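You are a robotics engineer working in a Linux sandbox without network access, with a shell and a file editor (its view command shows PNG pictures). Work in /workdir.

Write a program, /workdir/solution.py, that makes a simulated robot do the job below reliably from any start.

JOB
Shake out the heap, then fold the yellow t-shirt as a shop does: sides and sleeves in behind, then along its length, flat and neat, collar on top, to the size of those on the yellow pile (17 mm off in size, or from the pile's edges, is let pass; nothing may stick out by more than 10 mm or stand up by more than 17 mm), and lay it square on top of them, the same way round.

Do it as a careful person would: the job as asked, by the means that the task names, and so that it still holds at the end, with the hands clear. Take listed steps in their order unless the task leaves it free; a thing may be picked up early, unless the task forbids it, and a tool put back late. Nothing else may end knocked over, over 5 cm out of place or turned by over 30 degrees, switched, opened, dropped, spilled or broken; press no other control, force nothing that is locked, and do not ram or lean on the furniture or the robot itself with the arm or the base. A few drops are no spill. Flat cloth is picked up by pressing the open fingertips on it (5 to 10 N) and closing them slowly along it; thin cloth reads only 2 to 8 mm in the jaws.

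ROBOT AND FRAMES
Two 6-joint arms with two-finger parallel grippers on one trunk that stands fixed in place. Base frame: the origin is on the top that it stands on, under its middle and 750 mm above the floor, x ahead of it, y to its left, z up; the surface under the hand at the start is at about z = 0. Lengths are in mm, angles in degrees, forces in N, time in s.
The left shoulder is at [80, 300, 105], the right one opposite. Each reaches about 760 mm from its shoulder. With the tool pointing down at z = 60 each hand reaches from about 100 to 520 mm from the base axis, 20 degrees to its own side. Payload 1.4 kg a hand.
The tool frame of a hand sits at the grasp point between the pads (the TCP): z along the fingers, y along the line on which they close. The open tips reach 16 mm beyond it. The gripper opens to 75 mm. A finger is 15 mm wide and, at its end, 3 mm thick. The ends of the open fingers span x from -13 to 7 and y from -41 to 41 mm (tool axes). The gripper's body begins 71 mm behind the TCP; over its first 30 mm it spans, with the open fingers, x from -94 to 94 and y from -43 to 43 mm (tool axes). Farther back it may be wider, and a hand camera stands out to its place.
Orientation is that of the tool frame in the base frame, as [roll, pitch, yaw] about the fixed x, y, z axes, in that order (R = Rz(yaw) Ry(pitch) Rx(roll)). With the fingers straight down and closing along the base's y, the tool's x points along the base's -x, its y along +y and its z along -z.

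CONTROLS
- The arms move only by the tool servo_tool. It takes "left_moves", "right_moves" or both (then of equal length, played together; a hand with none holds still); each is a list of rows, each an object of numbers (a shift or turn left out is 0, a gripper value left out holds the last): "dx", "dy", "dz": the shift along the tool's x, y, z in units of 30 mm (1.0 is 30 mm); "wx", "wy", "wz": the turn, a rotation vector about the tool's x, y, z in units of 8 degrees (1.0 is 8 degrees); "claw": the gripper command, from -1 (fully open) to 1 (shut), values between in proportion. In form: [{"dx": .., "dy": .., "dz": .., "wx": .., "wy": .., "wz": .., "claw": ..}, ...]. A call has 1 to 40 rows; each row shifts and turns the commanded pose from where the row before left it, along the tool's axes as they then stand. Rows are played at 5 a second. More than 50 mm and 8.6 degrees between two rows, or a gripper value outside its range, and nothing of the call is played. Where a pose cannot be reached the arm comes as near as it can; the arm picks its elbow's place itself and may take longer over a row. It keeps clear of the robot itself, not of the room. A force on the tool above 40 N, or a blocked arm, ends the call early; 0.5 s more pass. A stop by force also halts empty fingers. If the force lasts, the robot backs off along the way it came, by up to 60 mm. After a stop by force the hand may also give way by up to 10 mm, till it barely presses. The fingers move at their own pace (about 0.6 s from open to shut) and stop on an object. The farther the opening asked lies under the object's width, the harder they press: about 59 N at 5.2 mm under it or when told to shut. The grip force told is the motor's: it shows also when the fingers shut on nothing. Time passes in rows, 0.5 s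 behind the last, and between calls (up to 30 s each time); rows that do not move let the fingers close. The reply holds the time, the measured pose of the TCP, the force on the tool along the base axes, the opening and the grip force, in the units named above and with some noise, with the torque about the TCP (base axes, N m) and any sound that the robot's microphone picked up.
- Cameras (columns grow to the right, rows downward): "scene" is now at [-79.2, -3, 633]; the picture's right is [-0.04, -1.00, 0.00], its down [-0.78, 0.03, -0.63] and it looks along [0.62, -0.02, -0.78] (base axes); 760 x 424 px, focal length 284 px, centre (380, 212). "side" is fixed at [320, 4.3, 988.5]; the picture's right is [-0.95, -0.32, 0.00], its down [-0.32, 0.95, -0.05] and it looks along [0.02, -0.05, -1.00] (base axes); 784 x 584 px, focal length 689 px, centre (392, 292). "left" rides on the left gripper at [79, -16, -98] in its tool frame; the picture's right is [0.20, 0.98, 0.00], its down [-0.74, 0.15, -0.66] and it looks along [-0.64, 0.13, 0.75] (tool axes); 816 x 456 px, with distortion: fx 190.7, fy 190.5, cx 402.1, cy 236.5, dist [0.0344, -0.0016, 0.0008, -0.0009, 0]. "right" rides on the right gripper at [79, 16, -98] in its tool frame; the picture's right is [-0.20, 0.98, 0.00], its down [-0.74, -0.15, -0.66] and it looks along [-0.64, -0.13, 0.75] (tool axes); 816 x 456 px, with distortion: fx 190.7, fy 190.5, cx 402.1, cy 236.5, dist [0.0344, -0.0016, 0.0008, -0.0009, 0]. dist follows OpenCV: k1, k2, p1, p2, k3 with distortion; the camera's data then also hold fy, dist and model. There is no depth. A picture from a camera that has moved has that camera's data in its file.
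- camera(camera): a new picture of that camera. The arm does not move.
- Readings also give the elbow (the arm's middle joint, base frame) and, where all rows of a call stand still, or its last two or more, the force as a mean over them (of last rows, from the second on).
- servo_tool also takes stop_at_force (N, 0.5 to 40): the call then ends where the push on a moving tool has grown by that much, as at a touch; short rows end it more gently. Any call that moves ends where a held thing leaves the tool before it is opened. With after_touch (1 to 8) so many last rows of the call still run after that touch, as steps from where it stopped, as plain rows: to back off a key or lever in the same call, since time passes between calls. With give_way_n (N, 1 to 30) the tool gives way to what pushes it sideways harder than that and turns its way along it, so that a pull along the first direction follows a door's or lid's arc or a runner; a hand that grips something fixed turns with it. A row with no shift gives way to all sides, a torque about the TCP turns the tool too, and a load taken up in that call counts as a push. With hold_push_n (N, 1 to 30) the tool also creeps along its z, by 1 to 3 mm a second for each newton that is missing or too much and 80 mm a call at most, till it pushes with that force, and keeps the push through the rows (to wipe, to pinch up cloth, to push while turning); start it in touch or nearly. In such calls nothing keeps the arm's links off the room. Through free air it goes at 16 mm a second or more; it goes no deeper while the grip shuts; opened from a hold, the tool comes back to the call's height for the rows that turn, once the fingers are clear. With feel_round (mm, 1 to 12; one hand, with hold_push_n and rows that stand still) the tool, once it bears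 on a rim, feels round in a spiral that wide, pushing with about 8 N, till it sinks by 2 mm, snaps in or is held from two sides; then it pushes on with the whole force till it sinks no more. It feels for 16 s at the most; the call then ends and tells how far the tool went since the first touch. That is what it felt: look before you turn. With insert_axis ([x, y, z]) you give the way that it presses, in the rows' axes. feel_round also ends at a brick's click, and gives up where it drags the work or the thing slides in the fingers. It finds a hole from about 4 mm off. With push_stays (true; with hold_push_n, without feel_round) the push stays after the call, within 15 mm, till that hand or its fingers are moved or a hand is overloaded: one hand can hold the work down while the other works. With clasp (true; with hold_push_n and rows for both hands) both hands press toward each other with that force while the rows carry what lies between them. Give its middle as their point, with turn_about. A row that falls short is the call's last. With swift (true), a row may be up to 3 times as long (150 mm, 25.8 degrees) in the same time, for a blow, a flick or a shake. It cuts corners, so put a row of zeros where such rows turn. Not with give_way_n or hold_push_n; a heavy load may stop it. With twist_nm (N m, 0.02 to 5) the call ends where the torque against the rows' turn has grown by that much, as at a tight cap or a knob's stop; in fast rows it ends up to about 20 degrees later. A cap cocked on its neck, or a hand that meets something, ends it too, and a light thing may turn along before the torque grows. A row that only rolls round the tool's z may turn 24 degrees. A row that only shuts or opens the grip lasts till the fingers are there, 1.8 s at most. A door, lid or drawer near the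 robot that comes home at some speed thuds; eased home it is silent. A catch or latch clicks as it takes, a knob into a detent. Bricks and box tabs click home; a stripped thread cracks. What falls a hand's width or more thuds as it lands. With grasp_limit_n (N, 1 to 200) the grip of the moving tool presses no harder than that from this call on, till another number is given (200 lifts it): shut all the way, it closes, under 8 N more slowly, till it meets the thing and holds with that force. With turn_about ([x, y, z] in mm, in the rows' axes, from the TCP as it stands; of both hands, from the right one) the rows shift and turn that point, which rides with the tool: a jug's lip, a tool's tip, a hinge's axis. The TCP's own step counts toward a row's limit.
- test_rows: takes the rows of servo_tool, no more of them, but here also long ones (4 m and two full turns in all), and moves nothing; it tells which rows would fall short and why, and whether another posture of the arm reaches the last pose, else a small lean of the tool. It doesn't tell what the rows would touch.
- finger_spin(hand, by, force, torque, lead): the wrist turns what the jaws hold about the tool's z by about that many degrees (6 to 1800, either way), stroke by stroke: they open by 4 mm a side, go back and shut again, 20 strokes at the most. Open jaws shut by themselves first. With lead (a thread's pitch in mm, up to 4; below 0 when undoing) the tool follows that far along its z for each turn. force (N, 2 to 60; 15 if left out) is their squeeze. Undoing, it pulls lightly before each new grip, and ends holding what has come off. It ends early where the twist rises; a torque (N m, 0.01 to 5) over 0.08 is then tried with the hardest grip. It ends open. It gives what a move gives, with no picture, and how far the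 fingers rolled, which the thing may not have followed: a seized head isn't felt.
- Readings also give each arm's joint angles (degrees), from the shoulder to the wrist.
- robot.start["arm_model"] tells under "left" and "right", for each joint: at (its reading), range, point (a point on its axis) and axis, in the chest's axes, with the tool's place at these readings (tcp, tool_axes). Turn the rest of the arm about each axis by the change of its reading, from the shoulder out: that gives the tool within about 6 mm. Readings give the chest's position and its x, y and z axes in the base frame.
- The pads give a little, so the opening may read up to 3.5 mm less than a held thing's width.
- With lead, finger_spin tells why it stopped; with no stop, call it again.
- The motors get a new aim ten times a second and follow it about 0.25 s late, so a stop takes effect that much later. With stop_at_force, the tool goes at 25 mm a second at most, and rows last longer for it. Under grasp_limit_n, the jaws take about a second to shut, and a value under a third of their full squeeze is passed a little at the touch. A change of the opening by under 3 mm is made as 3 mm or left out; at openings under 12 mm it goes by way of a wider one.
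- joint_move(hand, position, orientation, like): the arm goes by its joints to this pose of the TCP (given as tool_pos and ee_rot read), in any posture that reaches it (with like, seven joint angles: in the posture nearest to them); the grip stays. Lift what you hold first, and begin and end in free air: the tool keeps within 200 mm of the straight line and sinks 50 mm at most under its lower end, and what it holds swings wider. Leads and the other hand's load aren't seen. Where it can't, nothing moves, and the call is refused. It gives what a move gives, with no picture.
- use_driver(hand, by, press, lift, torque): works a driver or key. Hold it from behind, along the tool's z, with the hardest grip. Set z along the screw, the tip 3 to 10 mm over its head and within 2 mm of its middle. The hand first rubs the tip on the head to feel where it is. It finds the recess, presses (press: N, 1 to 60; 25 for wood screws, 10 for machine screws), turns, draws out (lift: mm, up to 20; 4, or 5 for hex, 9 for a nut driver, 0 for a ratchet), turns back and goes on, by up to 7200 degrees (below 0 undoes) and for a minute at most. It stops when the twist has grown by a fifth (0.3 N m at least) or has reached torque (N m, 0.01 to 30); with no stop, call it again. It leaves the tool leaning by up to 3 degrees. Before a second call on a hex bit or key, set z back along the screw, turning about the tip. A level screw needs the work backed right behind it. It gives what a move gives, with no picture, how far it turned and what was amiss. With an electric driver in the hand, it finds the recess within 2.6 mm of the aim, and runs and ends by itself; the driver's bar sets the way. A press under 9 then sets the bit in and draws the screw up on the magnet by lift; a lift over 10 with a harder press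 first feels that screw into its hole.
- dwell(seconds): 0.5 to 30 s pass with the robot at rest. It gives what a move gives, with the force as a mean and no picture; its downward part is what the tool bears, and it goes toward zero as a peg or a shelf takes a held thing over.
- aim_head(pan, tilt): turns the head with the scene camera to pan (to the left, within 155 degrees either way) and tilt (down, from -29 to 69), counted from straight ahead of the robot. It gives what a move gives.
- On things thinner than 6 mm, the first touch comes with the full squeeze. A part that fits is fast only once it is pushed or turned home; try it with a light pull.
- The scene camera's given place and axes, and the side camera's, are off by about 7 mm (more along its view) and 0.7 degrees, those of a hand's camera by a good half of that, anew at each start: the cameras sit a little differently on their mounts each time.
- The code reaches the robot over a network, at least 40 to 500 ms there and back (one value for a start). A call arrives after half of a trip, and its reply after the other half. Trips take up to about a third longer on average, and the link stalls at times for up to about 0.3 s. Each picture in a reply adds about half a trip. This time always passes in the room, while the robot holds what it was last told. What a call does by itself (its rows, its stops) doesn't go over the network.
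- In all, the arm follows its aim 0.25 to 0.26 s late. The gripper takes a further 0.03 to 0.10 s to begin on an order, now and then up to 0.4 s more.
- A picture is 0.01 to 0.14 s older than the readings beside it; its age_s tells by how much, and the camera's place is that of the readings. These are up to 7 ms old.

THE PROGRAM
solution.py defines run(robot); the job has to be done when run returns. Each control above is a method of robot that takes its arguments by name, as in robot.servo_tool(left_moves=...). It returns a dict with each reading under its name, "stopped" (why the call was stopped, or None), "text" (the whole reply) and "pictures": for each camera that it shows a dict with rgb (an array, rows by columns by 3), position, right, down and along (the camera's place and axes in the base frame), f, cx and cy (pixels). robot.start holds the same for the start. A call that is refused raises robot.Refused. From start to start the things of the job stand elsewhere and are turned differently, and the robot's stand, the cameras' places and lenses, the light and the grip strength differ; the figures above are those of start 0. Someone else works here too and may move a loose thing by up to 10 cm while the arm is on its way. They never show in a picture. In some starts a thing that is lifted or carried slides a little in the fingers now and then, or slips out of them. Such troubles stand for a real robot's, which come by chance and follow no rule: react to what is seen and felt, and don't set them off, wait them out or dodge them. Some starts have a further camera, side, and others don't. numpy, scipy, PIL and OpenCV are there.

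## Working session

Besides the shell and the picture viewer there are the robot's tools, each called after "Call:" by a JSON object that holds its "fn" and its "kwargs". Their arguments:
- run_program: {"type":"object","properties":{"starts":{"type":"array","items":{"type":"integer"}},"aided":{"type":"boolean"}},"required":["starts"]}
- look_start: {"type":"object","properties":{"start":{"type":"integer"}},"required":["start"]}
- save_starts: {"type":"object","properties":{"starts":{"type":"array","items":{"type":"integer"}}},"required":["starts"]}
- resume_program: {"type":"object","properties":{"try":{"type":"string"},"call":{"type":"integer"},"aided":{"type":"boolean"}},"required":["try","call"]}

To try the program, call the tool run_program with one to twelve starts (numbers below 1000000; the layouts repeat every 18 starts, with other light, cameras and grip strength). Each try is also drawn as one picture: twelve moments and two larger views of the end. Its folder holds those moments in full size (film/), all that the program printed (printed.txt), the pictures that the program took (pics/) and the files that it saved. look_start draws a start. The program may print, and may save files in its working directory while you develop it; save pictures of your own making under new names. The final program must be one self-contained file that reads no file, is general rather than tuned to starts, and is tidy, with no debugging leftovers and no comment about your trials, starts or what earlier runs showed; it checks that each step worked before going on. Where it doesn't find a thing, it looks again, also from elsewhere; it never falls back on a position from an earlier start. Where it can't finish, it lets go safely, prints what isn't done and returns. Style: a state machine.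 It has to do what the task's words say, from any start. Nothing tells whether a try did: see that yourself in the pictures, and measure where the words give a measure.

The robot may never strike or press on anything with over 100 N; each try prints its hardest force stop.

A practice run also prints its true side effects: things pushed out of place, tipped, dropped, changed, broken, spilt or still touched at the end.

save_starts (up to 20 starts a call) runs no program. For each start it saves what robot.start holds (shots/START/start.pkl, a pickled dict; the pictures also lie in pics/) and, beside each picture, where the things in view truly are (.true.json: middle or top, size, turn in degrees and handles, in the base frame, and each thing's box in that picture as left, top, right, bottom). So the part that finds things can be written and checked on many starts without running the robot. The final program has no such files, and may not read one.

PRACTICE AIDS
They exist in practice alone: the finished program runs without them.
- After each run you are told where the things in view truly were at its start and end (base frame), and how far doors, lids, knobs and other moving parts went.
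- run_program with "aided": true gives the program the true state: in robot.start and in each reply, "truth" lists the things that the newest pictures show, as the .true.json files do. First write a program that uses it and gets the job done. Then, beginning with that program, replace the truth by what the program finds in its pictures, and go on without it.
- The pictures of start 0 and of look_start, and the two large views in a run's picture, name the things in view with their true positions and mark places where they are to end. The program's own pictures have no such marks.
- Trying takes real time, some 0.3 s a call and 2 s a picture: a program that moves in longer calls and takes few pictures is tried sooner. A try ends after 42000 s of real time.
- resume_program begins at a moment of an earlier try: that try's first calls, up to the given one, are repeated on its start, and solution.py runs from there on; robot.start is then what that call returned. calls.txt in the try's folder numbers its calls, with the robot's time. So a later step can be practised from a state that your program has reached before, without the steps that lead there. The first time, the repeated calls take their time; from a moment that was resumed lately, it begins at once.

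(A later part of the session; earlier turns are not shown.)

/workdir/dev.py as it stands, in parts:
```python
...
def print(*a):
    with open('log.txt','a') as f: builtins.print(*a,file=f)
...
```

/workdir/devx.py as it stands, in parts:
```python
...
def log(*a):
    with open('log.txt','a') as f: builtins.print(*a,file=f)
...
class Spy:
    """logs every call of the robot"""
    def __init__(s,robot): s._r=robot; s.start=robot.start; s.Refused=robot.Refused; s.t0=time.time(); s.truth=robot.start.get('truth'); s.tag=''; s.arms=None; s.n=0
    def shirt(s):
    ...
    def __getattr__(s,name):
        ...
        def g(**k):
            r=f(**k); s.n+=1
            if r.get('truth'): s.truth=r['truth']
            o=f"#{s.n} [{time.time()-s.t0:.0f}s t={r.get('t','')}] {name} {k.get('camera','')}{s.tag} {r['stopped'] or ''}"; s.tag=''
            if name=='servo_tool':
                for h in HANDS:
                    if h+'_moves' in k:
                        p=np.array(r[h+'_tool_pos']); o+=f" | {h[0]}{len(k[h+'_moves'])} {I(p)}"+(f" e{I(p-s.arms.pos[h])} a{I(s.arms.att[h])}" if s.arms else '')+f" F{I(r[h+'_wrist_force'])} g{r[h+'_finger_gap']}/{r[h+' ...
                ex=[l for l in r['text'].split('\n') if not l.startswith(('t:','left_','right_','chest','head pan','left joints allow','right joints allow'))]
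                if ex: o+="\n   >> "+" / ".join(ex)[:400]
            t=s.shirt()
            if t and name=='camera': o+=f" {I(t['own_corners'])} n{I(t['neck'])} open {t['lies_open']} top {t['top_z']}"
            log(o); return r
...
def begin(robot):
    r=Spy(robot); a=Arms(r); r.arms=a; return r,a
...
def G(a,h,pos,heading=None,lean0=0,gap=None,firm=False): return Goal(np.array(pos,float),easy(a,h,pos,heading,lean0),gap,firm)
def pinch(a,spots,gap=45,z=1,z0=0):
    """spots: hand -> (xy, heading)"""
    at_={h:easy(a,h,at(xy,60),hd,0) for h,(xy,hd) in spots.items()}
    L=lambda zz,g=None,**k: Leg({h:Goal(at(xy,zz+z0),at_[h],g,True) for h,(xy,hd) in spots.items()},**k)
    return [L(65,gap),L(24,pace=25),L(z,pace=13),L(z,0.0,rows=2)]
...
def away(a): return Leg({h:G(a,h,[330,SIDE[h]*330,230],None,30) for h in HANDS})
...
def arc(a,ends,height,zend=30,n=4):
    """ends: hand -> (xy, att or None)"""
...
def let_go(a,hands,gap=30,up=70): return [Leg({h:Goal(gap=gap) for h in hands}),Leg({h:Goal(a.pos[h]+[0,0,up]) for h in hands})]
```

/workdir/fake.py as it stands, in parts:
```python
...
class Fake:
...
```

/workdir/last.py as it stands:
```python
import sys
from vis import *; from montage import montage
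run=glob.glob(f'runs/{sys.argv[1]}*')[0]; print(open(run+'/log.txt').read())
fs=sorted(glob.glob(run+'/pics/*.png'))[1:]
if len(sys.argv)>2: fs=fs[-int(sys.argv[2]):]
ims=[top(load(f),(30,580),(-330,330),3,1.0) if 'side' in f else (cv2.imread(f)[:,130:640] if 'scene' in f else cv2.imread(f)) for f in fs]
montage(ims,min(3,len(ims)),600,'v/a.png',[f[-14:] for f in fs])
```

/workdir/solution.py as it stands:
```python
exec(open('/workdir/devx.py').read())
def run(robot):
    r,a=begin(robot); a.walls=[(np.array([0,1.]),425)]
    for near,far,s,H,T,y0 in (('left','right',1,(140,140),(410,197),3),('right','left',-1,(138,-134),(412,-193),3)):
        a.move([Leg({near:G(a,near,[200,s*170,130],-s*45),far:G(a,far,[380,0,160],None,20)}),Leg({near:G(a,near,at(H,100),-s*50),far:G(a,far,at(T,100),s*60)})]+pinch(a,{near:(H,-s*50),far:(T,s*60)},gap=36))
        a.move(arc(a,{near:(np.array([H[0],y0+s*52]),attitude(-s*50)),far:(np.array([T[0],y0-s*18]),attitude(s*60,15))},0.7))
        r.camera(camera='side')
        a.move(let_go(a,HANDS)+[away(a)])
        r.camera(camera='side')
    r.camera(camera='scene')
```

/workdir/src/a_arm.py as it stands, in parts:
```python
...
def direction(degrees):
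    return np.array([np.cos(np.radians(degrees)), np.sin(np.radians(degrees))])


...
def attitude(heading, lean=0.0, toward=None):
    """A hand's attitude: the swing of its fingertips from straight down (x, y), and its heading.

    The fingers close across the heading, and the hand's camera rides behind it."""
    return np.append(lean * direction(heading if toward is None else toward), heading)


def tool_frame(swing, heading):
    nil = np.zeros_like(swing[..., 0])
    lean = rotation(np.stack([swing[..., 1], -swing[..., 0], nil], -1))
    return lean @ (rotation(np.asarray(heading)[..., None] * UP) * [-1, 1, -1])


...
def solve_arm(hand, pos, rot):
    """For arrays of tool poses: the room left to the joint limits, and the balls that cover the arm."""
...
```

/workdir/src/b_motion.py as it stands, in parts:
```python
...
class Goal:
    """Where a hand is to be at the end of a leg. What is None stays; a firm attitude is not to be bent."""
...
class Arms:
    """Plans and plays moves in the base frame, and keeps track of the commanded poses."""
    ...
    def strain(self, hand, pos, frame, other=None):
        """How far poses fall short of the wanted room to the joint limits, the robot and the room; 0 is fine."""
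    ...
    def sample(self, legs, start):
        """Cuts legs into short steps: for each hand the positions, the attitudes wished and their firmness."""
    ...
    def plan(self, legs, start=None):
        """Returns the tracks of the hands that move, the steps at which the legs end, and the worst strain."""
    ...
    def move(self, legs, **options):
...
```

View /workdir/v/a.png

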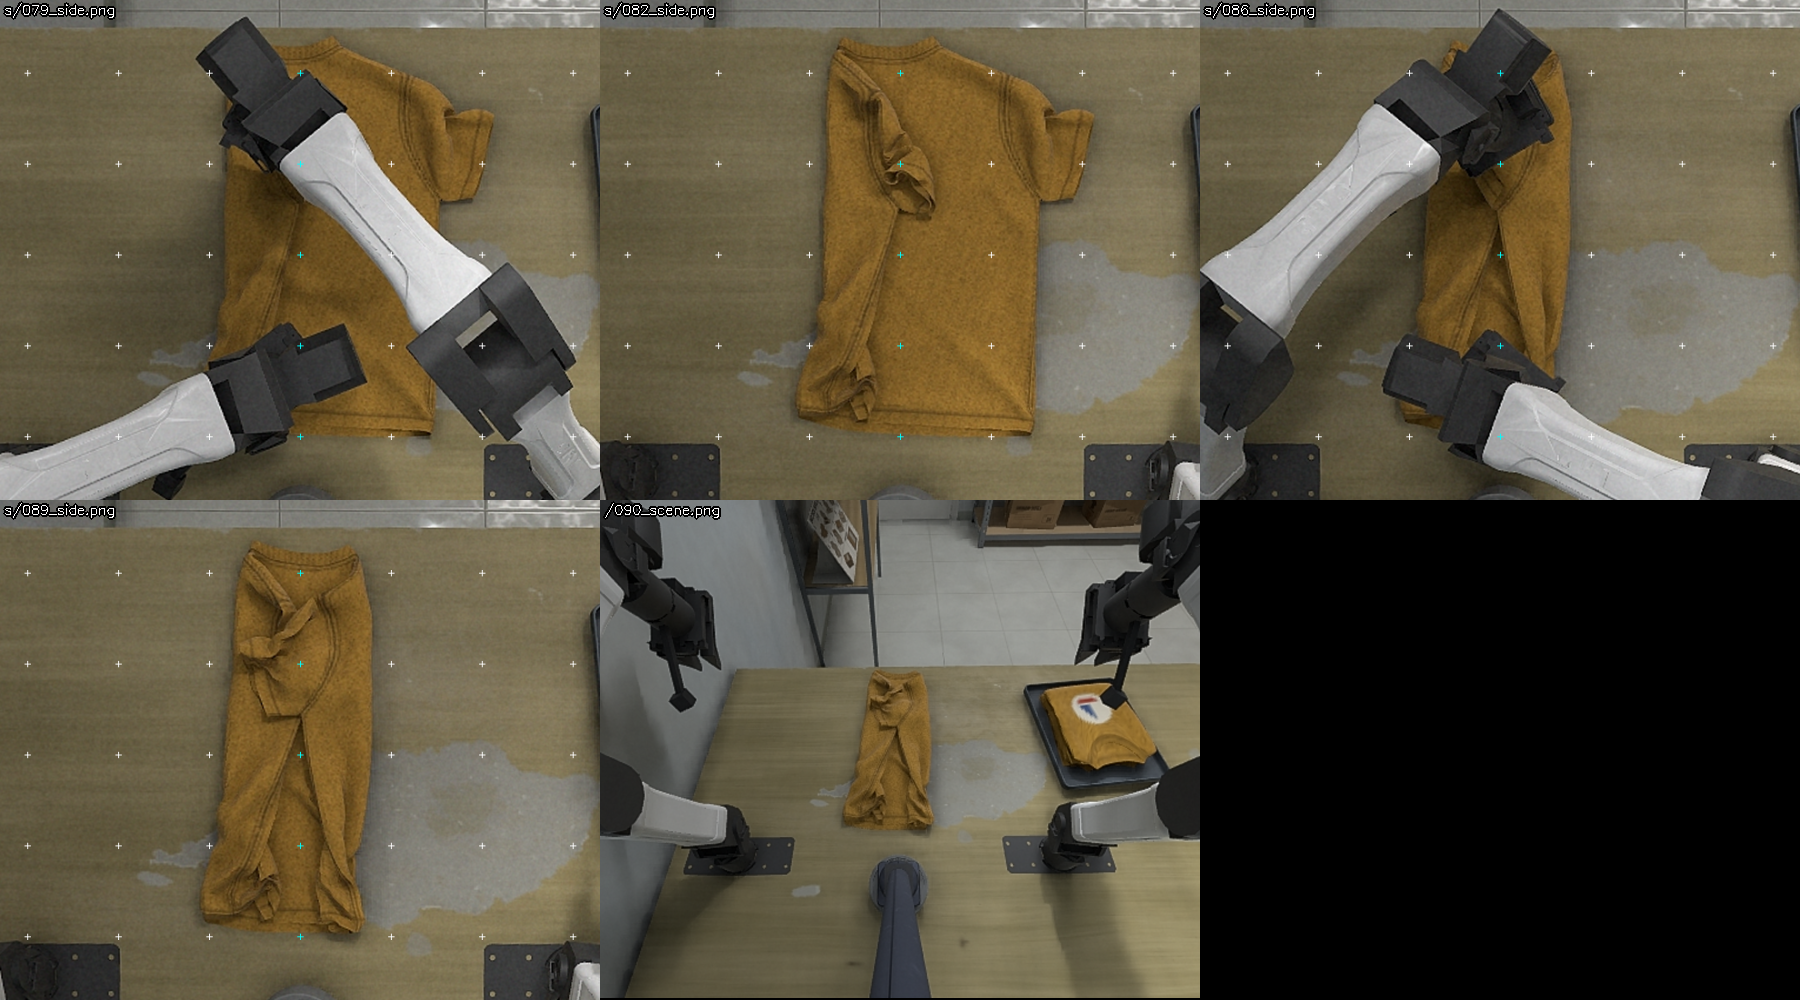

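```bash
cd /workdir && cat > /tmp/prof.py <<'EOF'
import os,sys; os.chdir('/workdir'); sys.path.insert(0,'.')
exec(open('devx.py').read())
from fake import Fake
import cProfile
a=Arms(Fake((140,55,30),(410,-15,30),4)); a.walls=[(np.array([0,1.]),425)]
a.att['left']=attitude(-50); a.att['right']=attitude(60,15)
legs=let_go(a,HANDS)+[away(a)]
t=time.time(); tr,e,w=a.plan(legs); print(time.time()-t,e,w)
for h in tr: print(h,a.strain(h,tr[h][:,:3],tool_frame(tr[h][:,3:5],tr[h][:,5]))); 
tr0,_=a.sample(legs,{h:(a.pos[h],a.att[h]) for h in HANDS})
for h in tr: print(h,a.strain(h,tr0[h][:,:3],tool_frame(tr0[h][:,3:5],tr0[h][:,5]))); 
cProfile.run('a.plan(legs)',sort='tottime')
EOF
python3 /tmp/prof.py | head -24
```

```text
0.002846956253051758 [1, 7, 33] 0.0
left [0. 0. 0. 0. 0. 0. 0. 0. 0. 0. 0. 0. 0. 0. 0. 0. 0. 0. 0. 0. 0. 0. 0. 0. 0. 0. 0. 0. 0. 0. 0. 0. 0. 0.]
right [0. 0. 0. 0. 0. 0. 0. 0. 0. 0. 0. 0. 0. 0. 0. 0. 0. 0. 0. 0. 0. 0. 0. 0. 0. 0. 0. 0. 0. 0. 0. 0. 0. 0.]
left [0. 0. 0. 0. 0. 0. 0. 0. 0. 0. 0. 0. 0. 0. 0. 0. 0. 0. 0. 0. 0. 0. 0. 0. 0. 0. 0. 0. 0. 0. 0. 0. 0. 0.]
right [0. 0. 0. 0. 0. 0. 0. 0. 0. 0. 0. 0. 0. 0. 0. 0. 0. 0. 0. 0. 0. 0. 0. 0. 0. 0. 0. 0. 0. 0. 0. 0. 0. 0.]
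         2060 function calls (2054 primitive calls) in 0.004 seconds

   Ordered by: internal time

   ncalls  tottime  percall  cumtime  percall filename:lineno(function)
        7    0.001    0.000    0.002    0.000 a_arm.py:87(solve_arm)
      108    0.000    0.000    0.000    0.000 {method 'reduce' of 'numpy.ufunc' objects}
        7    0.000    0.000    0.000    0.000 a_arm.py:134(ball_gap)
        4    0.000    0.000    0.001    0.000 a_arm.py:120(body_gap)
       28    0.000    0.000    0.000    0.000 shape_base.py:380(stack)
       14    0.000    0.000    0.000    0.000 a_arm.py:38(rotation)
        7    0.000    0.000    0.000    0.000 numeric.py:1556(cross)
       31    0.000    0.000    0.000    0.000 _linalg.py:2623(norm)
        1    0.000    0.000    0.004    0.004 {built-in method builtins.exec}
        7    0.000    0.000    0.000    0.000 a_arm.py:55(tool_frame)
        1    0.000    0.000    0.001    0.001 b_motion.py:71(sample)
        4    0.000    0.000    0.002    0.000 b_motion.py:60(strain)
        6    0.000    0.000    0.000    0.000 function_base.py:26(linspace)
       42    0.000    0.000    0.000    0.000 numeric.py:1420(normalize_axis_tuple)
```

```bash
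cd /workdir && sed -i 's|r=f(\*\*k); s.n+=1|cpu=time.process_time()-s.cpu; r=f(**k); s.n+=1; cpu2=time.process_time()-s.cpu-cpu; s.cpu=time.process_time()|; s|s.arms=None; s.n=0|s.arms=None; s.n=0; s.cpu=0|; s|o=f"#{s.n} \[{time.time()-s.t0:.0f}s t=|o=f"#{s.n} [{time.time()-s.t0:.0f}s c{cpu:.1f}+{cpu2:.1f} t=|' devx.py && cat > solution.py <<'EOF'
exec(open('/workdir/devx.py').read())
def run(robot):
    r,a=begin(robot); a.walls=[(np.array([0,1.]),425)]; log(os.cpu_count(),{k:v for k,v in os.environ.items() if 'THREAD' in k})
    y0=3
    for h,s,H,T in (('left',1,(145,149),(410,205)),('right',-1,(145,-142),(410,-198))):
        a.move([Leg({h:G(a,h,[220,s*170,130],0)}),Leg({h:Goal(at(H,75),attitude(0),30)})])
        if s>0: r.camera(camera=h)
        a.move(pinch(a,{h:(H,0)},gap=30)[1:]+arc(a,{h:(np.array([H[0],y0+s*45]),None)},1.0,zend=28))
        if s>0: r.camera(camera=h)
        a.move(let_go(a,[h],24,60)+[Leg({h:Goal(at(T,75),attitude(0),30)})])
        r.camera(camera=h if s>0 else 'side')
        a.move(pinch(a,{h:(T,0)},gap=30)[1:]+arc(a,{h:(np.array([T[0],y0+s*18]),None)},0.9,zend=30))
        if s>0: r.camera(camera=h)
        a.move(let_go(a,[h],24,60)+[away(a)])
        r.camera(camera='side')
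EOF
python3 fake.py "((330,330,230),(330,-330,230),40)" | grep -v '>>' | tail -22
```

```text
2 {}
#1 [0s c0.7+0.0 t=2.5] servo_tool   | l10 [145, 149, 75] e[0, 0, 0] a[0, 0, 0] F[0, 0, 0] g30.0/0
#2 [0s c0.0+0.0 t=2.5] camera left 
#3 [0s c0.0+0.0 t=6.0] servo_tool   | l15 [145, 48, 28] e[0, 0, 0] a[0, 0, 0] F[0, 0, 0] g4/0
#4 [0s c0.0+0.0 t=6.0] camera left 
#5 [0s c0.0+0.0 t=8.5] servo_tool   | l10 [410, 205, 75] e[0, 0, 0] a[0, 0, 0] F[0, 0, 0] g30.0/0
#6 [0s c0.0+0.0 t=8.5] camera left 
#7 [0s c0.1+0.0 t=12.2] servo_tool   | l16 [410, 21, 30] e[0, 0, 0] a[4, -3, 0] F[0, 0, 0] g4/0
#8 [0s c0.0+0.0 t=12.2] camera left 
#9 [0s c0.1+0.0 t=15.1] servo_tool   | l12 [330, 330, 230] e[0, 0, 0] a[30, 3, 6] F[0, 0, 0] g24.0/0 | r12 [330, -330, 230] e[0, 0, 0] a[35, -4, -6] F[0, 0, 0] g75.0/0
#10 [0s c0.0+0.0 t=15.1] camera side 
#11 [0s c0.0+0.0 t=17.2] servo_tool   | r8 [145, -142, 75] e[0, 0, 0] a[0, 0, 0] F[0, 0, 0] g30.0/0
#12 [0s c0.0+0.0 t=20.7] servo_tool   | r15 [145, -42, 28] e[0, 0, 0] a[0, 0, 0] F[0, 0, 0] g4/0
#13 [0s c0.0+0.0 t=23.2] servo_tool   | r10 [410, -198, 75] e[0, 0, 0] a[0, 0, 0] F[0, 0, 0] g30.0/0
#14 [0s c0.0+0.0 t=23.2] camera side 
#15 [0s c0.1+0.0 t=26.9] servo_tool   | r16 [410, -15, 30] e[0, 0, 0] a[4, 3, 0] F[0, 0, 0] g4/0
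#16 [0s c0.1+0.0 t=29.6] servo_tool   | l11 [330, 330, 230] e[0, 0, 0] a[30, 3, 6] F[0, 0, 0] g24.0/0 | r11 [330, -330, 230] e[0, 0, 0] a[30, -3, -6] F[0, 0, 0] g24.0/0
#17 [0s c0.0+0.0 t=29.6] camera side 
```

Call:
{"fn": "resume_program", "kwargs": {"try": "014_start26", "call": 56, "aided": true}}

```text
start 26: the program ran to its end; ended at 138 s after 17 calls; force stops 0; side effects: none; picture: runs/016_start26/film.png
truly, at the start (base frame, mm): yellow t-shirt middle [366.0, -66.0, 33.0], its own corners (two of the hem, then the upper outer ends) [[378.0, -44.0, 1.0], [378.0, -96.0, 2.0], [414.0, -143.0, 1.0], [309.0, -27.0, 1.0]], the middle of its top edge [373.0, -91.0, 69.0], 18% lying open; folded yellow t-shirt middle [338.0, -446.0, 35.0], turned 96.0 degrees; folded yellow t-shirt middle [334.0, -445.0, 14.0], turned 95.0 degrees; stock tray middle [337.0, -443.0, 11.0], turned 96.0 degrees
truly, at the end (base frame, mm): yellow t-shirt middle [329.0, 4.0, 8.0], its own corners (two of the hem, then the upper outer ends) [[119.0, -12.0, 16.0], [136.0, 41.0, 26.0], [407.0, 24.0, 18.0], [399.0, -21.0, 25.0]], the middle of its top edge [532.0, 2.0, 6.0], 58% lying open; folded yellow t-shirt middle [338.0, -446.0, 35.0], turned 96.0 degrees; folded yellow t-shirt middle [334.0, -445.0, 14.0], turned 95.0 degrees; stock tray middle [337.0, -443.0, 11.0], turned 96.0 degrees
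```

```bash
cd /workdir; python3 last.py 016 7
```

```text
2 {'OPENBLAS_NUM_THREADS': '1', 'OMP_NUM_THREADS': '1'}
#1 [2s c0.4+0.0 t=105.2] servo_tool   | l8 [146, 150, 77] e[2, 1, 2] a[0, 0, 0] F[3, -1, 2] g30.4/0
#2 [2s c0.0+0.0 t=] camera left  [[116, -143, 13], [120, 156, 12], [435, 201, 22], [465, -198, 8]] n[540, 9, 2] open 0.92 top 35.0
#3 [27s c0.0+0.0 t=109.6] servo_tool   | l15 [146, 47, 30] e[1, -1, 2] a[0, 0, 0] F[0, 0, 1] g2.2/50
#4 [29s c0.0+0.0 t=] camera left  [[114, -144, 11], [133, 58, 24], [406, 203, 7], [465, -198, 8]] n[540, 9, 2] open 0.85 top 30.0
#5 [38s c0.0+0.0 t=112.7] servo_tool   | l10 [410, 205, 77] e[0, 0, 2] a[0, 0, 0] F[-6, 0, -2] g30.1/0
#6 [39s c0.0+0.0 t=] camera left  [[114, -144, 11], [132, 52, 26], [406, 203, 7], [465, -198, 8]] n[540, 9, 2] open 0.85 top 30.0
#7 [70s c0.1+0.0 t=117.3] servo_tool   | l16 [413, 21, 34] e[3, 0, 4] a[4, -3, 0] F[2, -1, 2] g2.6/57
#8 [72s c0.0+0.0 t=] camera left  [[114, -144, 11], [137, 44, 26], [411, 26, 14], [465, -198, 8]] n[539, 10, 3] open 0.77 top 31.0
#9 [84s c0.0+0.0 t=120.5] servo_tool   | l11 [331, 330, 230] e[1, 0, 0] a[30, 3, 6] F[-1, -1, 0] g23.7/0 | r11 [331, -331, 232] e[1, -1, 2] a[30, -3, -6] F[0, 0, -1] g74.9/0
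#10 [85s c0.0+0.0 t=] camera side  [[114, -144, 11], [137, 44, 26], [411, 27, 18], [465, -198, 8]] n[539, 10, 3] open 0.77 top 31.0
#11 [87s c0.0+0.0 t=122.9] servo_tool   | r8 [146, -144, 79] e[1, -2, 4] a[0, 0, 0] F[2, 0, 2] g29.8/0
#12 [111s c0.0+0.0 t=127.0] servo_tool   | r15 [145, -40, 32] e[0, 2, 4] a[0, 0, 0] F[0, -1, -1] g2.6/56
#13 [125s c0.0+0.0 t=129.8] servo_tool   | r10 [413, -199, 79] e[3, -1, 4] a[0, 0, 0] F[-6, -1, -1] g29.4/0
#14 [125s c0.0+0.0 t=] camera side  [[112, -36, 22], [136, 41, 26], [407, 24, 18], [408, -216, 11]] n[532, 3, 9] open 0.67 top 31.0
#15 [173s c0.1+0.0 t=134.7] servo_tool   | r16 [413, -18, 36] e[3, -3, 6] a[4, 3, 0] F[1, 1, 1] g1.6/56
#16 [196s c0.1+0.0 t=137.8] servo_tool   | l11 [331, 329, 230] e[1, -1, 0] a[30, 3, 6] F[0, 0, 0] g23.7/0 | r11 [334, -332, 229] e[4, -2, -1] a[30, -3, -6] F[0, 1, -4] g23.7/0
#17 [196s c0.0+0.0 t=] camera side  [[119, -12, 16], [136, 41, 26], [407, 24, 18], [399, -21, 25]] n[532, 2, 6] open 0.58 top 39.0
```

View /workdir/v/a.png

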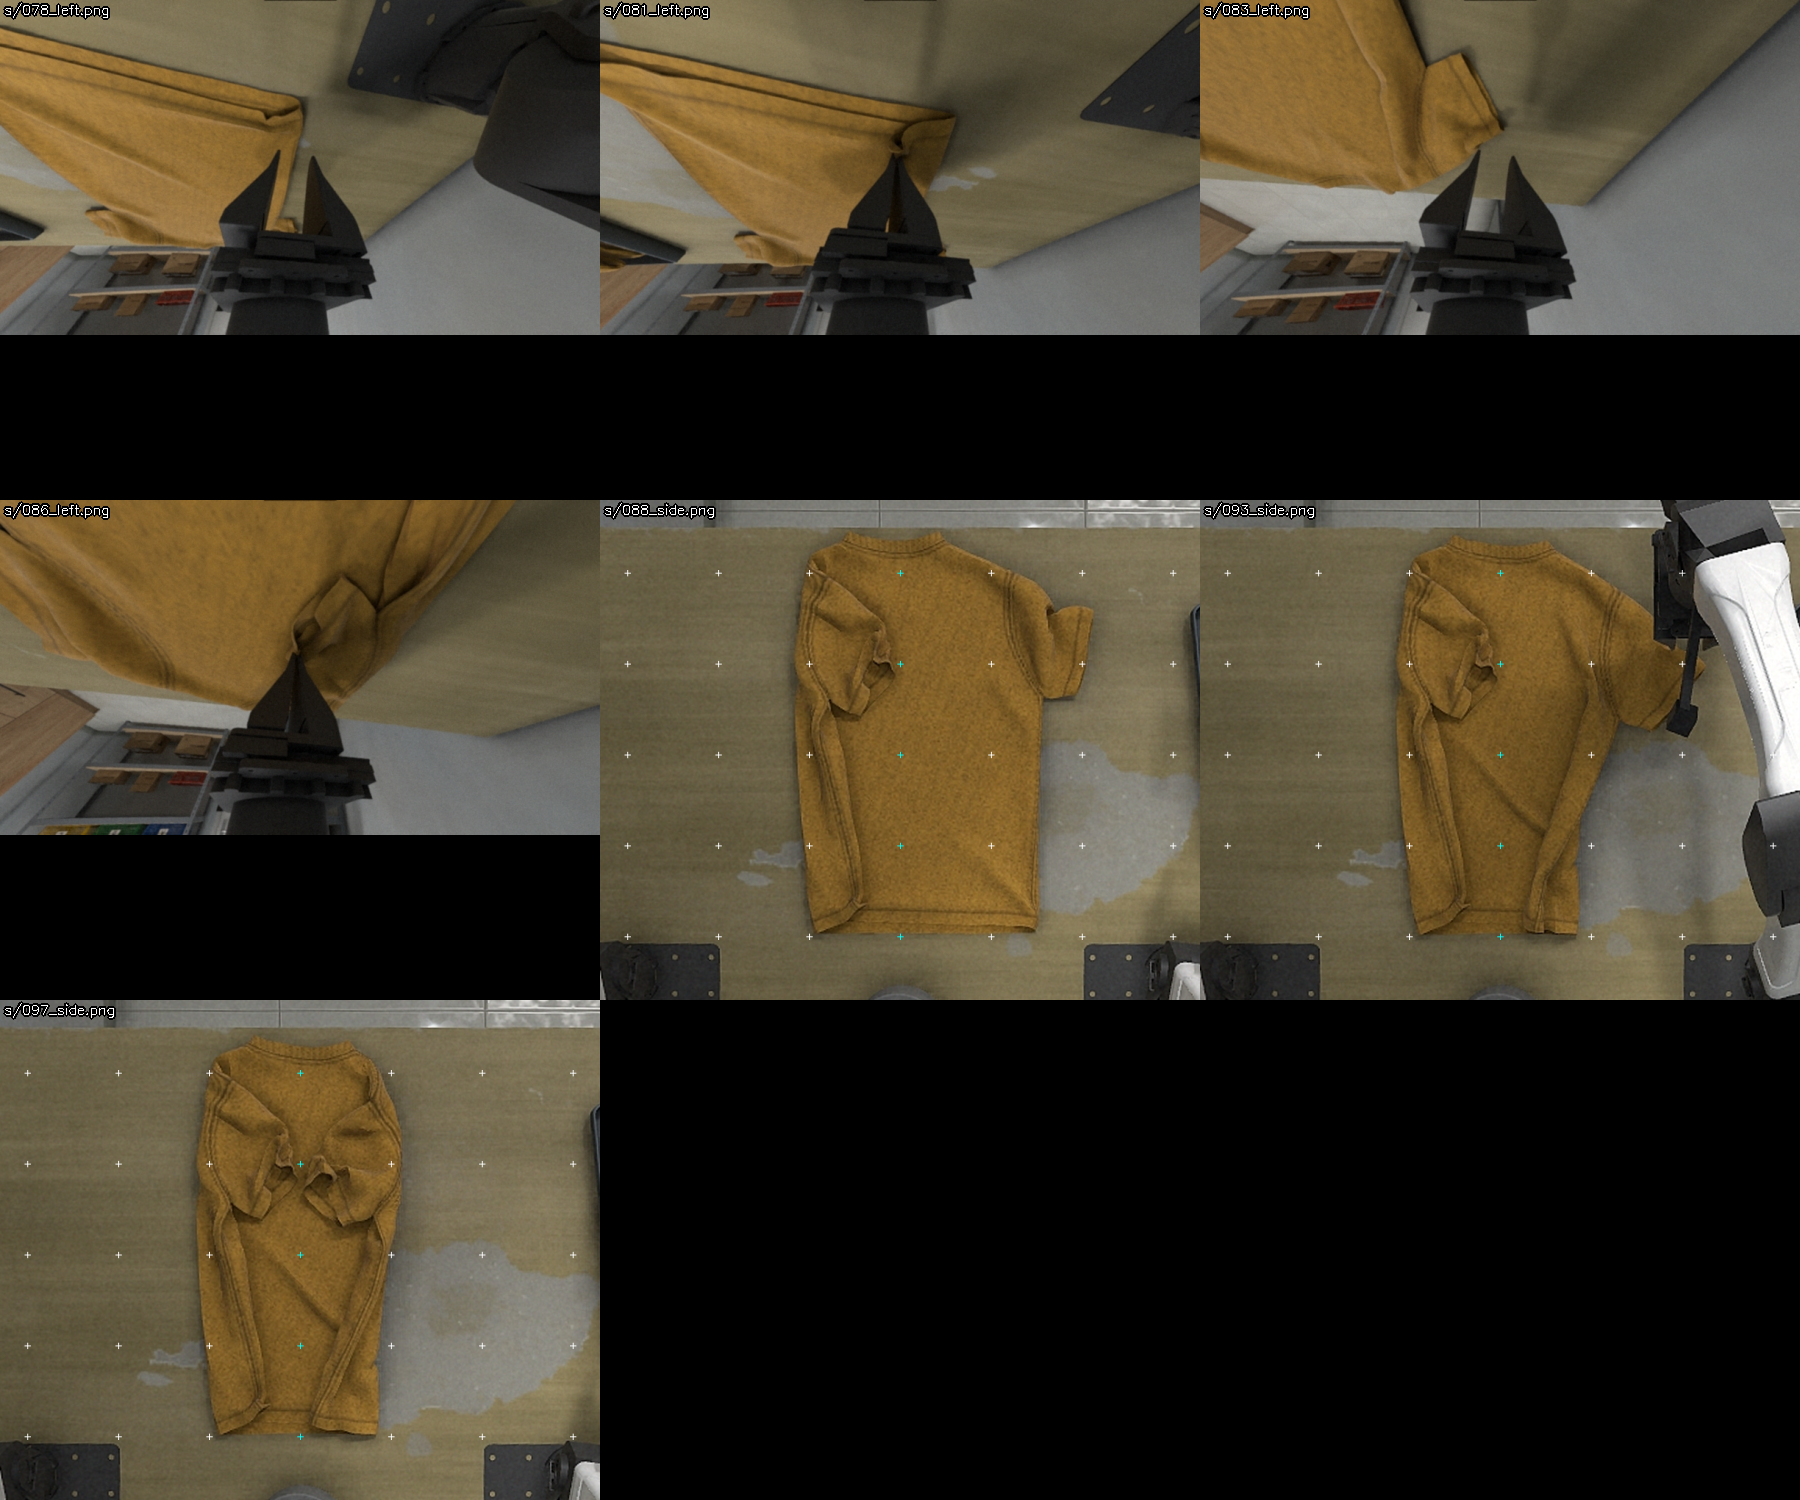

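```bash
cd /workdir && cat > solution.py <<'EOF'
exec(open('/workdir/devx.py').read())
def run(robot):
    r,a=begin(robot); a.walls=[(np.array([0,1.]),425)]
    for h,s,H,T,e1,e2 in (('left',1,(145,149),(392,200),48,-12),('right',-1,(145,-142),(385,-200),-48,20)):
        a.move([Leg({h:G(a,h,[220,s*170,130],0)}),Leg({h:Goal(at(H,75),attitude(0),30)})])
        a.move(pinch(a,{h:(H,0)},gap=30)[1:]+arc(a,{h:(np.array([H[0],e1]),None)},1.0,zend=28))
        a.move(let_go(a,[h],24,60)+[Leg({h:Goal(at(T,75),attitude(0),30)})])
        r.camera(camera=h)
        a.move(pinch(a,{h:(T,0)},gap=30)[1:]+arc(a,{h:(np.array([T[0],e2]),None)},0.9,zend=32))
        a.move(let_go(a,[h],24,60)+[away(a)])
    r.camera(camera='side')
    P={'left':(122,80),'right':(120,-74)}; A={h:attitude(-SIDE[h]*75,22) for h in HANDS}
    L=lambda z,g=None,**k: Leg({h:Goal(at(P[h],z),A[h],g) for h in HANDS},**k)
    a.move([Leg({h:G(a,h,[220,SIDE[h]*130,140],-SIDE[h]*50,20) for h in HANDS}),L(70,32),L(26,pace=25),L(1,pace=13),L(1,0.0,rows=2)])
    M=lambda x,z,hd=70,lean=25: Leg({h:Goal(np.array([x,P[h][1],z]),attitude(-SIDE[h]*hd,lean)) for h in HANDS},pace=35)
    a.move([M(128,45),M(300,190),M(330,190),M(470,60,65,30),M(485,40,65,30)])
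    r.camera(camera='left')
    a.move(let_go(a,HANDS,24,60)+[away(a)])
    r.camera(camera='side'); r.camera(camera='scene')
EOF
python3 fake.py "((330,330,230),(330,-330,230),40)" | grep -v '>>' | tail -7
```

```text
#14 [0s c0.1+0.0 t=35.9] servo_tool   | l20 [122, 80, 1] e[0, 0, 0] a[2, -7, -75] F[0, 0, 0] g4/0 | r20 [120, -74, 1] e[0, 0, 0] a[10, 36, 27] F[0, 0, 0] g4/0
#15 [0s c0.1+0.0 t=40.6] servo_tool   | l21 [485, 80, 40] e[0, 0, 0] a[13, -27, -65] F[0, 0, 0] g4/0 | r21 [485, -74, 40] e[0, 0, 0] a[26, 34, 65] F[0, 0, 0] g4/0
#16 [0s c0.0+0.0 t=40.6] camera left 
#17 [0s c0.0+0.0 t=43.7] servo_tool   | l13 [330, 330, 230] e[0, 0, 0] a[30, 3, 6] F[0, 0, 0] g24.0/0 | r13 [330, -330, 230] e[0, 0, 0] a[30, -3, -6] F[0, 0, 0] g24.0/0
#18 [0s c0.0+0.0 t=43.7] camera side 
#19 [0s c0.0+0.0 t=43.7] camera scene 
```

```bash
cd /workdir && cat > /tmp/two.py <<'EOF'
import os,sys; os.chdir('/workdir'); sys.path.insert(0,'.')
exec(open('devx.py').read())
from fake import Fake
a=Arms(Fake((330,330,230),(330,-330,230),40)); a.walls=[(np.array([0,1.]),420)]
for x,y,z in eval(sys.argv[1]):
    print('at',x,y,z,' lean:',list(range(-10,71,10)))
    for hd in range(0,91,15):
        row=[]
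        for lean in range(-10,71,10):
            fr={h:tool_frame(attitude(-SIDE[h]*hd,lean)[:2],-SIDE[h]*hd) for h in HANDS}; p={h:np.array([x,SIDE[h]*y,z*1.]) for h in HANDS}
            b=solve_arm('right',p['right'],fr['right'])[1]
            row.append(f"{min(9,a.strain('left',p['left'],fr['left'])):.1f}/{min(9,a.strain('left',p['left'],fr['left'],b)):.1f}")
        print(f'  hd {hd:2d}',' '.join(row))
EOF
python3 /tmp/two.py "[(120,78,25),(320,75,25),(490,78,35),(250,75,290)]"
```

```text
at 120 78 25  lean: [-10, 0, 10, 20, 30, 40, 50, 60, 70]
  hd  0 0.0/2.8 0.0/3.1 0.2/3.4 0.8/3.6 1.0/3.8 0.9/3.8 1.9/3.5 3.5/3.5 4.1/4.1
  hd 15 0.0/5.0 0.0/4.5 0.0/3.8 0.0/3.1 0.0/2.3 0.0/1.6 0.9/0.9 2.0/2.0 2.9/2.9
  hd 30 0.0/4.1 0.0/5.4 0.0/4.2 0.0/2.6 0.9/1.0 1.8/1.8 2.1/2.1 1.7/1.7 2.9/2.9
  hd 45 0.0/5.5 0.0/4.3 0.0/4.5 0.0/2.3 1.8/1.8 3.4/3.4 4.6/4.6 5.2/5.2 4.6/4.6
  hd 60 0.0/6.8 0.0/4.0 0.0/4.8 0.1/2.2 2.3/2.3 4.4/4.4 6.3/6.3 7.9/7.9 8.8/8.8
  hd 75 0.0/6.8 0.0/4.5 0.0/5.0 0.2/1.5 2.5/2.5 4.6/4.6 6.6/6.6 8.4/8.4 9.0/9.0
  hd 90 0.4/6.5 0.4/4.7 0.2/5.1 0.1/1.4 2.2/2.2 4.0/4.0 5.5/5.5 6.4/6.4 6.6/6.6
at 320 75 25  lean: [-10, 0, 10, 20, 30, 40, 50, 60, 70]
  hd  0 0.0/1.0 0.0/1.3 0.0/1.5 0.0/1.7 0.0/1.8 0.0/1.9 0.3/1.8 1.6/1.6 2.9/2.9
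  hd 15 0.0/3.3 0.0/2.7 0.0/2.0 0.0/1.2 0.0/0.7 0.0/0.2 0.3/0.3 1.6/1.6 2.9/2.9
  hd 30 0.0/5.5 0.0/4.1 0.0/2.4 0.0/2.2 0.0/1.3 0.0/0.4 0.3/0.3 1.6/1.6 2.9/2.9
  hd 45 0.0/5.5 0.0/5.2 0.0/2.8 0.0/2.0 0.0/1.4 0.0/0.1 0.3/0.3 1.6/1.6 2.9/2.9
  hd 60 0.0/6.8 0.0/5.0 0.0/3.1 0.0/2.1 0.0/1.0 0.0/0.0 0.3/0.3 1.6/1.6 2.9/2.9
  hd 75 0.0/6.9 0.0/4.3 0.0/3.3 0.0/1.8 0.0/0.1 0.0/0.0 0.3/0.3 1.6/1.6 2.9/2.9
  hd 90 0.0/6.7 0.0/4.0 0.0/3.5 0.0/0.6 0.0/0.0 0.0/0.0 0.3/0.3 1.6/1.6 2.9/2.9
at 490 78 35  lean: [-10, 0, 10, 20, 30, 40, 50, 60, 70]
  hd  0 4.4/4.4 2.1/2.1 0.0/0.0 0.0/0.0 0.0/0.0 0.0/0.0 0.0/0.0 1.1/1.1 2.4/2.4
  hd 15 4.8/4.8 2.3/2.3 0.0/1.2 0.0/0.8 0.0/0.4 0.0/0.0 0.0/0.0 1.1/1.1 2.4/2.4
  hd 30 4.9/4.9 2.4/2.5 0.0/2.0 0.0/1.9 0.0/1.0 0.0/0.0 0.0/0.0 1.1/1.1 2.4/2.4
  hd 45 4.7/5.2 2.3/3.7 0.0/1.2 0.0/2.3 0.0/1.1 0.0/0.0 0.0/0.0 1.1/1.1 2.4/2.4
  hd 60 4.2/6.2 2.0/4.6 0.0/1.5 0.0/2.2 0.0/0.7 0.0/0.0 0.0/0.0 1.1/1.1 2.4/2.4
  hd 75 3.3/6.9 2.0/5.2 0.0/1.7 0.0/1.5 0.0/0.0 0.0/0.0 0.0/0.0 1.1/1.1 2.4/2.4
  hd 90 2.6/7.0 1.4/5.4 0.0/1.8 0.0/0.3 0.0/0.0 0.0/0.0 0.0/0.0 1.1/1.1 2.4/2.4
at 250 75 290  lean: [-10, 0, 10, 20, 30, 40, 50, 60, 70]
  hd  0 7.7/7.7 7.1/7.1 5.3/5.3 3.7/3.7 2.4/2.7 1.3/2.9 0.3/3.1 0.0/3.1 0.1/3.0
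  hd 15 7.7/7.7 7.0/7.0 5.1/5.1 3.0/3.0 1.3/1.3 0.0/0.2 0.0/0.0 1.5/1.5 3.1/3.1
  hd 30 7.7/7.7 6.9/6.9 4.9/4.9 2.5/2.5 0.6/1.3 0.0/0.4 1.0/1.0 2.8/2.8 4.5/4.5
  hd 45 7.7/7.7 6.9/6.9 4.8/4.8 2.3/2.3 0.3/1.4 0.0/0.1 1.2/1.2 2.9/2.9 4.3/4.3
  hd 60 7.7/7.7 6.9/6.9 4.8/4.8 2.4/2.4 0.4/1.0 0.0/0.0 0.7/0.7 2.0/2.0 2.9/2.9
  hd 75 7.7/7.7 7.0/7.0 4.9/4.9 2.7/2.7 0.8/0.8 0.0/0.0 0.0/0.0 0.7/0.7 1.2/1.2
  hd 90 7.7/7.7 7.0/7.0 5.1/5.1 3.2/3.2 1.7/1.7 0.3/0.3 0.0/0.0 0.0/0.0 0.0/0.0
```

```bash
cd /workdir && cat > /tmp/two2.py <<'EOF'
import os,sys; os.chdir('/workdir'); sys.path.insert(0,'.')
exec(open('devx.py').read())
from fake import Fake
a=Arms(Fake((330,330,230),(330,-330,230),40)); a.walls=[(np.array([0,1.]),420)]
for x,y,z in eval(sys.argv[1]):
    o=f'at {x} {y} {z}: '
    for hd in (-45,-20,0,45,60,75,90,105,120):
        L,S=np.meshgrid(np.arange(-20,56,2.5),np.arange(-20,21,5.) if hd>0 else np.arange(-30,31,5.),indexing='ij')
        fr={h:tool_frame(L[...,None]*direction(-SIDE[h]*hd)+S[...,None]*direction(-SIDE[h]*(hd+90)),np.full(L.shape,-SIDE[h]*hd)) for h in HANDS}; p={h:np.array([x,SIDE[h]*y,z*1.]) for h in HANDS}
        s=a.strain('left',p['left'],fr['left'],solve_arm('right',p['right'],fr['right'])[1]); i=np.unravel_index((s+abs(S)/60+abs(L)/400).argmin(),s.shape)
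        o+=f' |hd{hd}: {s[i]:.1f} L{L[i]:.0f} S{S[i]:.0f}'
    print(o)
EOF
python3 /tmp/two2.py "[(100,80,25),(120,80,25),(120,88,25),(140,80,25),(160,80,25),(320,70,25),(490,80,35)]"
```

```text
at 100 80 25:  |hd-45: 0.0 L-12 S0 |hd-20: 0.0 L-10 S0 |hd0: 0.0 L0 S10 |hd45: 0.7 L12 S20 |hd60: 0.6 L18 S20 |hd75: 0.2 L20 S20 |hd90: 0.0 L25 S20 |hd105: 0.0 L32 S15 |hd120: 0.0 L38 S10
at 120 80 25:  |hd-45: 0.0 L-12 S0 |hd-20: 0.0 L-10 S0 |hd0: 0.0 L0 S10 |hd45: 0.4 L15 S20 |hd60: 0.2 L20 S20 |hd75: 0.0 L22 S20 |hd90: 0.0 L25 S15 |hd105: 0.0 L30 S10 |hd120: 0.0 L35 S5
at 120 88 25:  |hd-45: 0.0 L-8 S0 |hd-20: 0.0 L-2 S0 |hd0: 0.0 L-10 S5 |hd45: 0.0 L12 S20 |hd60: 0.0 L18 S20 |hd75: 0.0 L18 S15 |hd90: 0.0 L22 S10 |hd105: 0.0 L22 S5 |hd120: 0.0 L28 S5
at 140 80 25:  |hd-45: 0.0 L-12 S0 |hd-20: 0.0 L-8 S0 |hd0: 0.0 L0 S10 |hd45: 0.0 L18 S20 |hd60: 0.1 L22 S20 |hd75: 0.0 L25 S15 |hd90: 0.0 L22 S5 |hd105: 0.0 L28 S5 |hd120: 0.0 L30 S0
at 160 80 25:  |hd-45: 0.0 L-12 S0 |hd-20: 0.0 L-5 S0 |hd0: 0.0 L0 S10 |hd45: 0.0 L20 S20 |hd60: 0.0 L22 S20 |hd75: 0.0 L25 S10 |hd90: 0.0 L22 S0 |hd105: 0.0 L28 S0 |hd120: 0.0 L30 S0
at 320 70 25:  |hd-45: 0.0 L-20 S0 |hd-20: 0.0 L-2 S0 |hd0: 0.0 L0 S10 |hd45: 0.0 L45 S0 |hd60: 0.0 L40 S0 |hd75: 0.0 L35 S0 |hd90: 0.0 L28 S0 |hd105: 0.0 L32 S0 |hd120: 0.0 L38 S0
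at 490 80 35:  |hd-45: 0.0 L-8 S5 |hd-20: 0.0 L10 S0 |hd0: 0.0 L10 S0 |hd45: 0.0 L38 S0 |hd60: 0.0 L35 S0 |hd75: 0.0 L30 S0 |hd90: 0.0 L22 S0 |hd105: 0.0 L28 S0 |hd120: 0.0 L28 S-5
```

```bash
cd /workdir && python3 - <<'EOF'
s=open('solution.py').read()
s=s.replace("P={'left':(122,80),'right':(120,-74)}; A={h:attitude(-SIDE[h]*75,22) for h in HANDS}","P={'left':(117,87),'right':(115,-82)}; A={h:attitude(SIDE[h]*45,-12) for h in HANDS}")
s=s.replace("G(a,h,[220,SIDE[h]*130,140],-SIDE[h]*50,20)","Goal(np.array([220,SIDE[h]*130,120]),attitude(SIDE[h]*30))")
s=s.replace("M=lambda x,z,hd=70,lean=25: Leg({h:Goal(np.array([x,P[h][1],z]),attitude(-SIDE[h]*hd,lean)) for h in HANDS},pace=35)","M=lambda x,z,lean: Leg({h:Goal(np.array([x,P[h][1],z]),attitude(SIDE[h]*45,lean,-SIDE[h]*60)) for h in HANDS},pace=35)")
s=s.replace("[M(128,45),M(300,190),M(330,190),M(470,60,65,30),M(485,40,65,30)]","[M(125,45,10),M(290,185,30),M(330,185,30),M(465,60,22),M(480,38,20)]")
open('solution.py','w').write(s)
EOF
python3 fake.py "((330,330,230),(330,-330,230),40)" | grep -v '>>' | tail -7
```

```text
#14 [0s c0.1+0.0 t=35.1] servo_tool   | l16 [117, 87, 1] e[0, 0, 0] a[-11, 1, 45] F[0, 0, 0] g4/0 | r16 [115, -82, 1] e[0, 0, 0] a[-10, 4, -21] F[0, 0, 0] g4/0
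#15 [0s c0.1+0.0 t=39.6] servo_tool   | l20 [480, 87, 38] e[0, 0, 0] a[10, -17, 45] F[0, 0, 0] g4/0 | r20 [480, -82, 38] e[0, 0, 0] a[10, 17, -45] F[0, 0, 0] g4/0
#16 [0s c0.0+0.0 t=39.6] camera left 
#17 [0s c0.0+0.0 t=42.1] servo_tool   | l10 [330, 330, 230] e[0, 0, 0] a[30, 3, 6] F[0, 0, 0] g24.0/0 | r10 [330, -330, 230] e[0, 0, 0] a[30, -3, -6] F[0, 0, 0] g24.0/0
#18 [0s c0.0+0.0 t=42.1] camera side 
#19 [0s c0.0+0.0 t=42.1] camera scene 
```

```bash
cd /workdir && sed -i 's/A={h:attitude(SIDE\[h\]\*45,-12)/A={h:attitude(SIDE[h]*30,-8)/; s/attitude(SIDE\[h\]\*45,lean,-SIDE/attitude(SIDE[h]*30,lean,-SIDE/; s/attitude(SIDE\[h\]\*30)) for h in HANDS}),L(70/attitude(SIDE[h]*30)) for h in HANDS}),L(60/' solution.py && python3 fake.py "((330,330,230),(330,-330,230),40)" | grep -v '>>' | tail -7
```

```text
#14 [0s c0.1+0.0 t=34.9] servo_tool   | l15 [117, 87, 1] e[0, 0, 0] a[-10, 6, 30] F[0, 0, 0] g4/0 | r15 [115, -82, 1] e[0, 0, 0] a[-6, 9, -6] F[0, 0, 0] g4/0
#15 [0s c0.0+0.0 t=39.4] servo_tool   | l20 [480, 87, 38] e[0, 0, 0] a[10, -17, 30] F[0, 0, 0] g4/0 | r20 [480, -82, 38] e[0, 0, 0] a[10, 17, -30] F[0, 0, 0] g4/0
#16 [0s c0.0+0.0 t=39.4] camera left 
#17 [0s c0.0+0.0 t=41.9] servo_tool   | l10 [330, 330, 230] e[0, 0, 0] a[30, 3, 6] F[0, 0, 0] g24.0/0 | r10 [330, -330, 230] e[0, 0, 0] a[30, -3, -6] F[0, 0, 0] g24.0/0
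#18 [0s c0.0+0.0 t=41.9] camera side 
#19 [0s c0.0+0.0 t=41.9] camera scene 
```

Call:
{"fn": "resume_program", "kwargs": {"try": "014_start26", "call": 56, "aided": true}}

```text
start 26: the program ran to its end; ended at 164 s after 19 calls; force stops 0; side effects: none; picture: runs/017_start26/film.png
truly, at the start (base frame, mm): yellow t-shirt middle [366.0, -66.0, 33.0], its own corners (two of the hem, then the upper outer ends) [[378.0, -44.0, 1.0], [378.0, -96.0, 2.0], [414.0, -143.0, 1.0], [309.0, -27.0, 1.0]], the middle of its top edge [373.0, -91.0, 69.0], 18% lying open; folded yellow t-shirt middle [338.0, -446.0, 35.0], turned 96.0 degrees; folded yellow t-shirt middle [334.0, -445.0, 14.0], turned 95.0 degrees; stock tray middle [337.0, -443.0, 11.0], turned 96.0 degrees
truly, at the end (base frame, mm): yellow t-shirt middle [427.0, 5.0, 15.0], its own corners (two of the hem, then the upper outer ends) [[498.0, -14.0, 27.0], [520.0, 30.0, 28.0], [414.0, -11.0, 7.0], [429.0, 3.0, 25.0]], the middle of its top edge [537.0, 6.0, 2.0], 26% lying open; folded yellow t-shirt middle [338.0, -446.0, 35.0], turned 96.0 degrees; folded yellow t-shirt middle [334.0, -445.0, 14.0], turned 95.0 degrees; stock tray middle [337.0, -443.0, 11.0], turned 96.0 degrees
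```

```bash
cd /workdir; python3 last.py 017 6
```

```text
#1 [2s c0.3+0.0 t=105.2] servo_tool   | l8 [147, 150, 77] e[2, 1, 2] a[0, 0, 0] F[2, 0, 1] g30.4/0
#2 [55s c0.0+0.0 t=113.8] servo_tool   | l15 [146, 48, 30] e[1, 0, 2] a[0, 0, 0] F[0, 0, 1] g1.9/56
#3 [63s c0.0+0.0 t=116.6] servo_tool   | l10 [393, 200, 76] e[1, 0, 1] a[0, 0, 0] F[1, -1, -1] g29.8/0
#4 [64s c0.0+0.0 t=] camera left  [[116, -144, 13], [123, 46, 21], [411, 204, 10], [465, -198, 8]] n[540, 9, 2] open 0.85 top 30.0
#5 [132s c0.1+0.0 t=126.4] servo_tool   | l19 [394, -11, 35] e[2, 1, 3] a[7, -7, 0] F[-2, 2, 0] g2.2/56
#6 [146s c0.0+0.0 t=129.8] servo_tool   | l12 [330, 330, 229] e[0, 0, -1] a[30, 3, 6] F[0, -1, 1] g24.3/0 | r12 [332, -330, 231] e[2, 0, 1] a[30, -3, -6] F[-3, 1, -4] g74.9/0
#7 [148s c0.0+0.0 t=132.0] servo_tool   | r8 [147, -144, 78] e[2, -2, 3] a[0, 0, 0] F[3, 2, 2] g30.4/0
#8 [183s c0.0+0.0 t=136.3] servo_tool   | r15 [145, -46, 33] e[0, 2, 5] a[0, 0, 0] F[2, 3, 0] g2.9/56
#9 [197s c0.0+0.0 t=139.1] servo_tool   | r10 [387, -200, 78] e[2, 0, 3] a[0, 0, 0] F[-5, -1, -2] g29.8/0
#10 [198s c0.0+0.0 t=] camera right  [[114, -29, 19], [125, 31, 13], [409, -8, 9], [417, -217, 10]] n[533, 4, 8] open 0.66 top 40.0
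#11 [237s c0.1+0.0 t=144.3] servo_tool   | r20 [386, 22, 39] e[1, 2, 7] a[7, 7, 0] F[1, 2, 2] g2.6/56
#12 [274s c0.0+0.0 t=152.1] servo_tool   | l12 [330, 330, 229] e[0, 0, -1] a[30, 3, 6] F[0, 0, 0] g24.3/0 | r12 [333, -330, 230] e[3, 0, 0] a[30, -3, -6] F[1, 0, 1] g24.6/0
#13 [275s c0.0+0.0 t=] camera side  [[121, -14, 13], [125, 31, 13], [408, -8, 7], [384, -1, 45]] n[533, 4, 2] open 0.54 top 47.0
#14 [285s c0.1+0.0 t=156.0] servo_tool   | l15 [123, 72, 23] e[6, -15, 22] a[-10, 6, 30] F[3, 1, 16] g1.6/56 | r15 [118, -66, 21] e[3, 16, 20] a[-6, 9, -6] F[1, -2, 13] g4.2/18
#15 [314s c0.0+0.0 t=160.8] servo_tool   | l20 [481, 83, 41] e[1, -4, 3] a[10, -17, 30] F[-7, 1, -1] g1.6/56 | r20 [480, -77, 44] e[0, 5, 6] a[10, 17, -30] F[-8, -1, -1] g4.2/17
#16 [316s c0.0+0.0 t=] camera left  [[478, -25, 29], [495, 36, 39], [414, -11, 7], [430, 2, 24]] n[537, 6, 2] open 0.26 top 41.0
#17 [330s c0.0+0.0 t=163.8] servo_tool   | l10 [333, 331, 230] e[3, 1, 0] a[30, 3, 6] F[2, -1, 2] g23.7/0 | r10 [332, -330, 233] e[2, 0, 3] a[30, -3, -6] F[-1, 0, -3] g24.0/0
#18 [331s c0.0+0.0 t=] camera side  [[498, -14, 27], [520, 30, 28], [414, -11, 7], [429, 3, 25]] n[537, 6, 2] open 0.26 top 57.0
#19 [331s c0.0+0.0 t=] camera scene  [[498, -14, 27], [520, 30, 28], [414, -11, 7], [429, 3, 25]] n[537, 6, 2] open 0.26 top 57.0
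```

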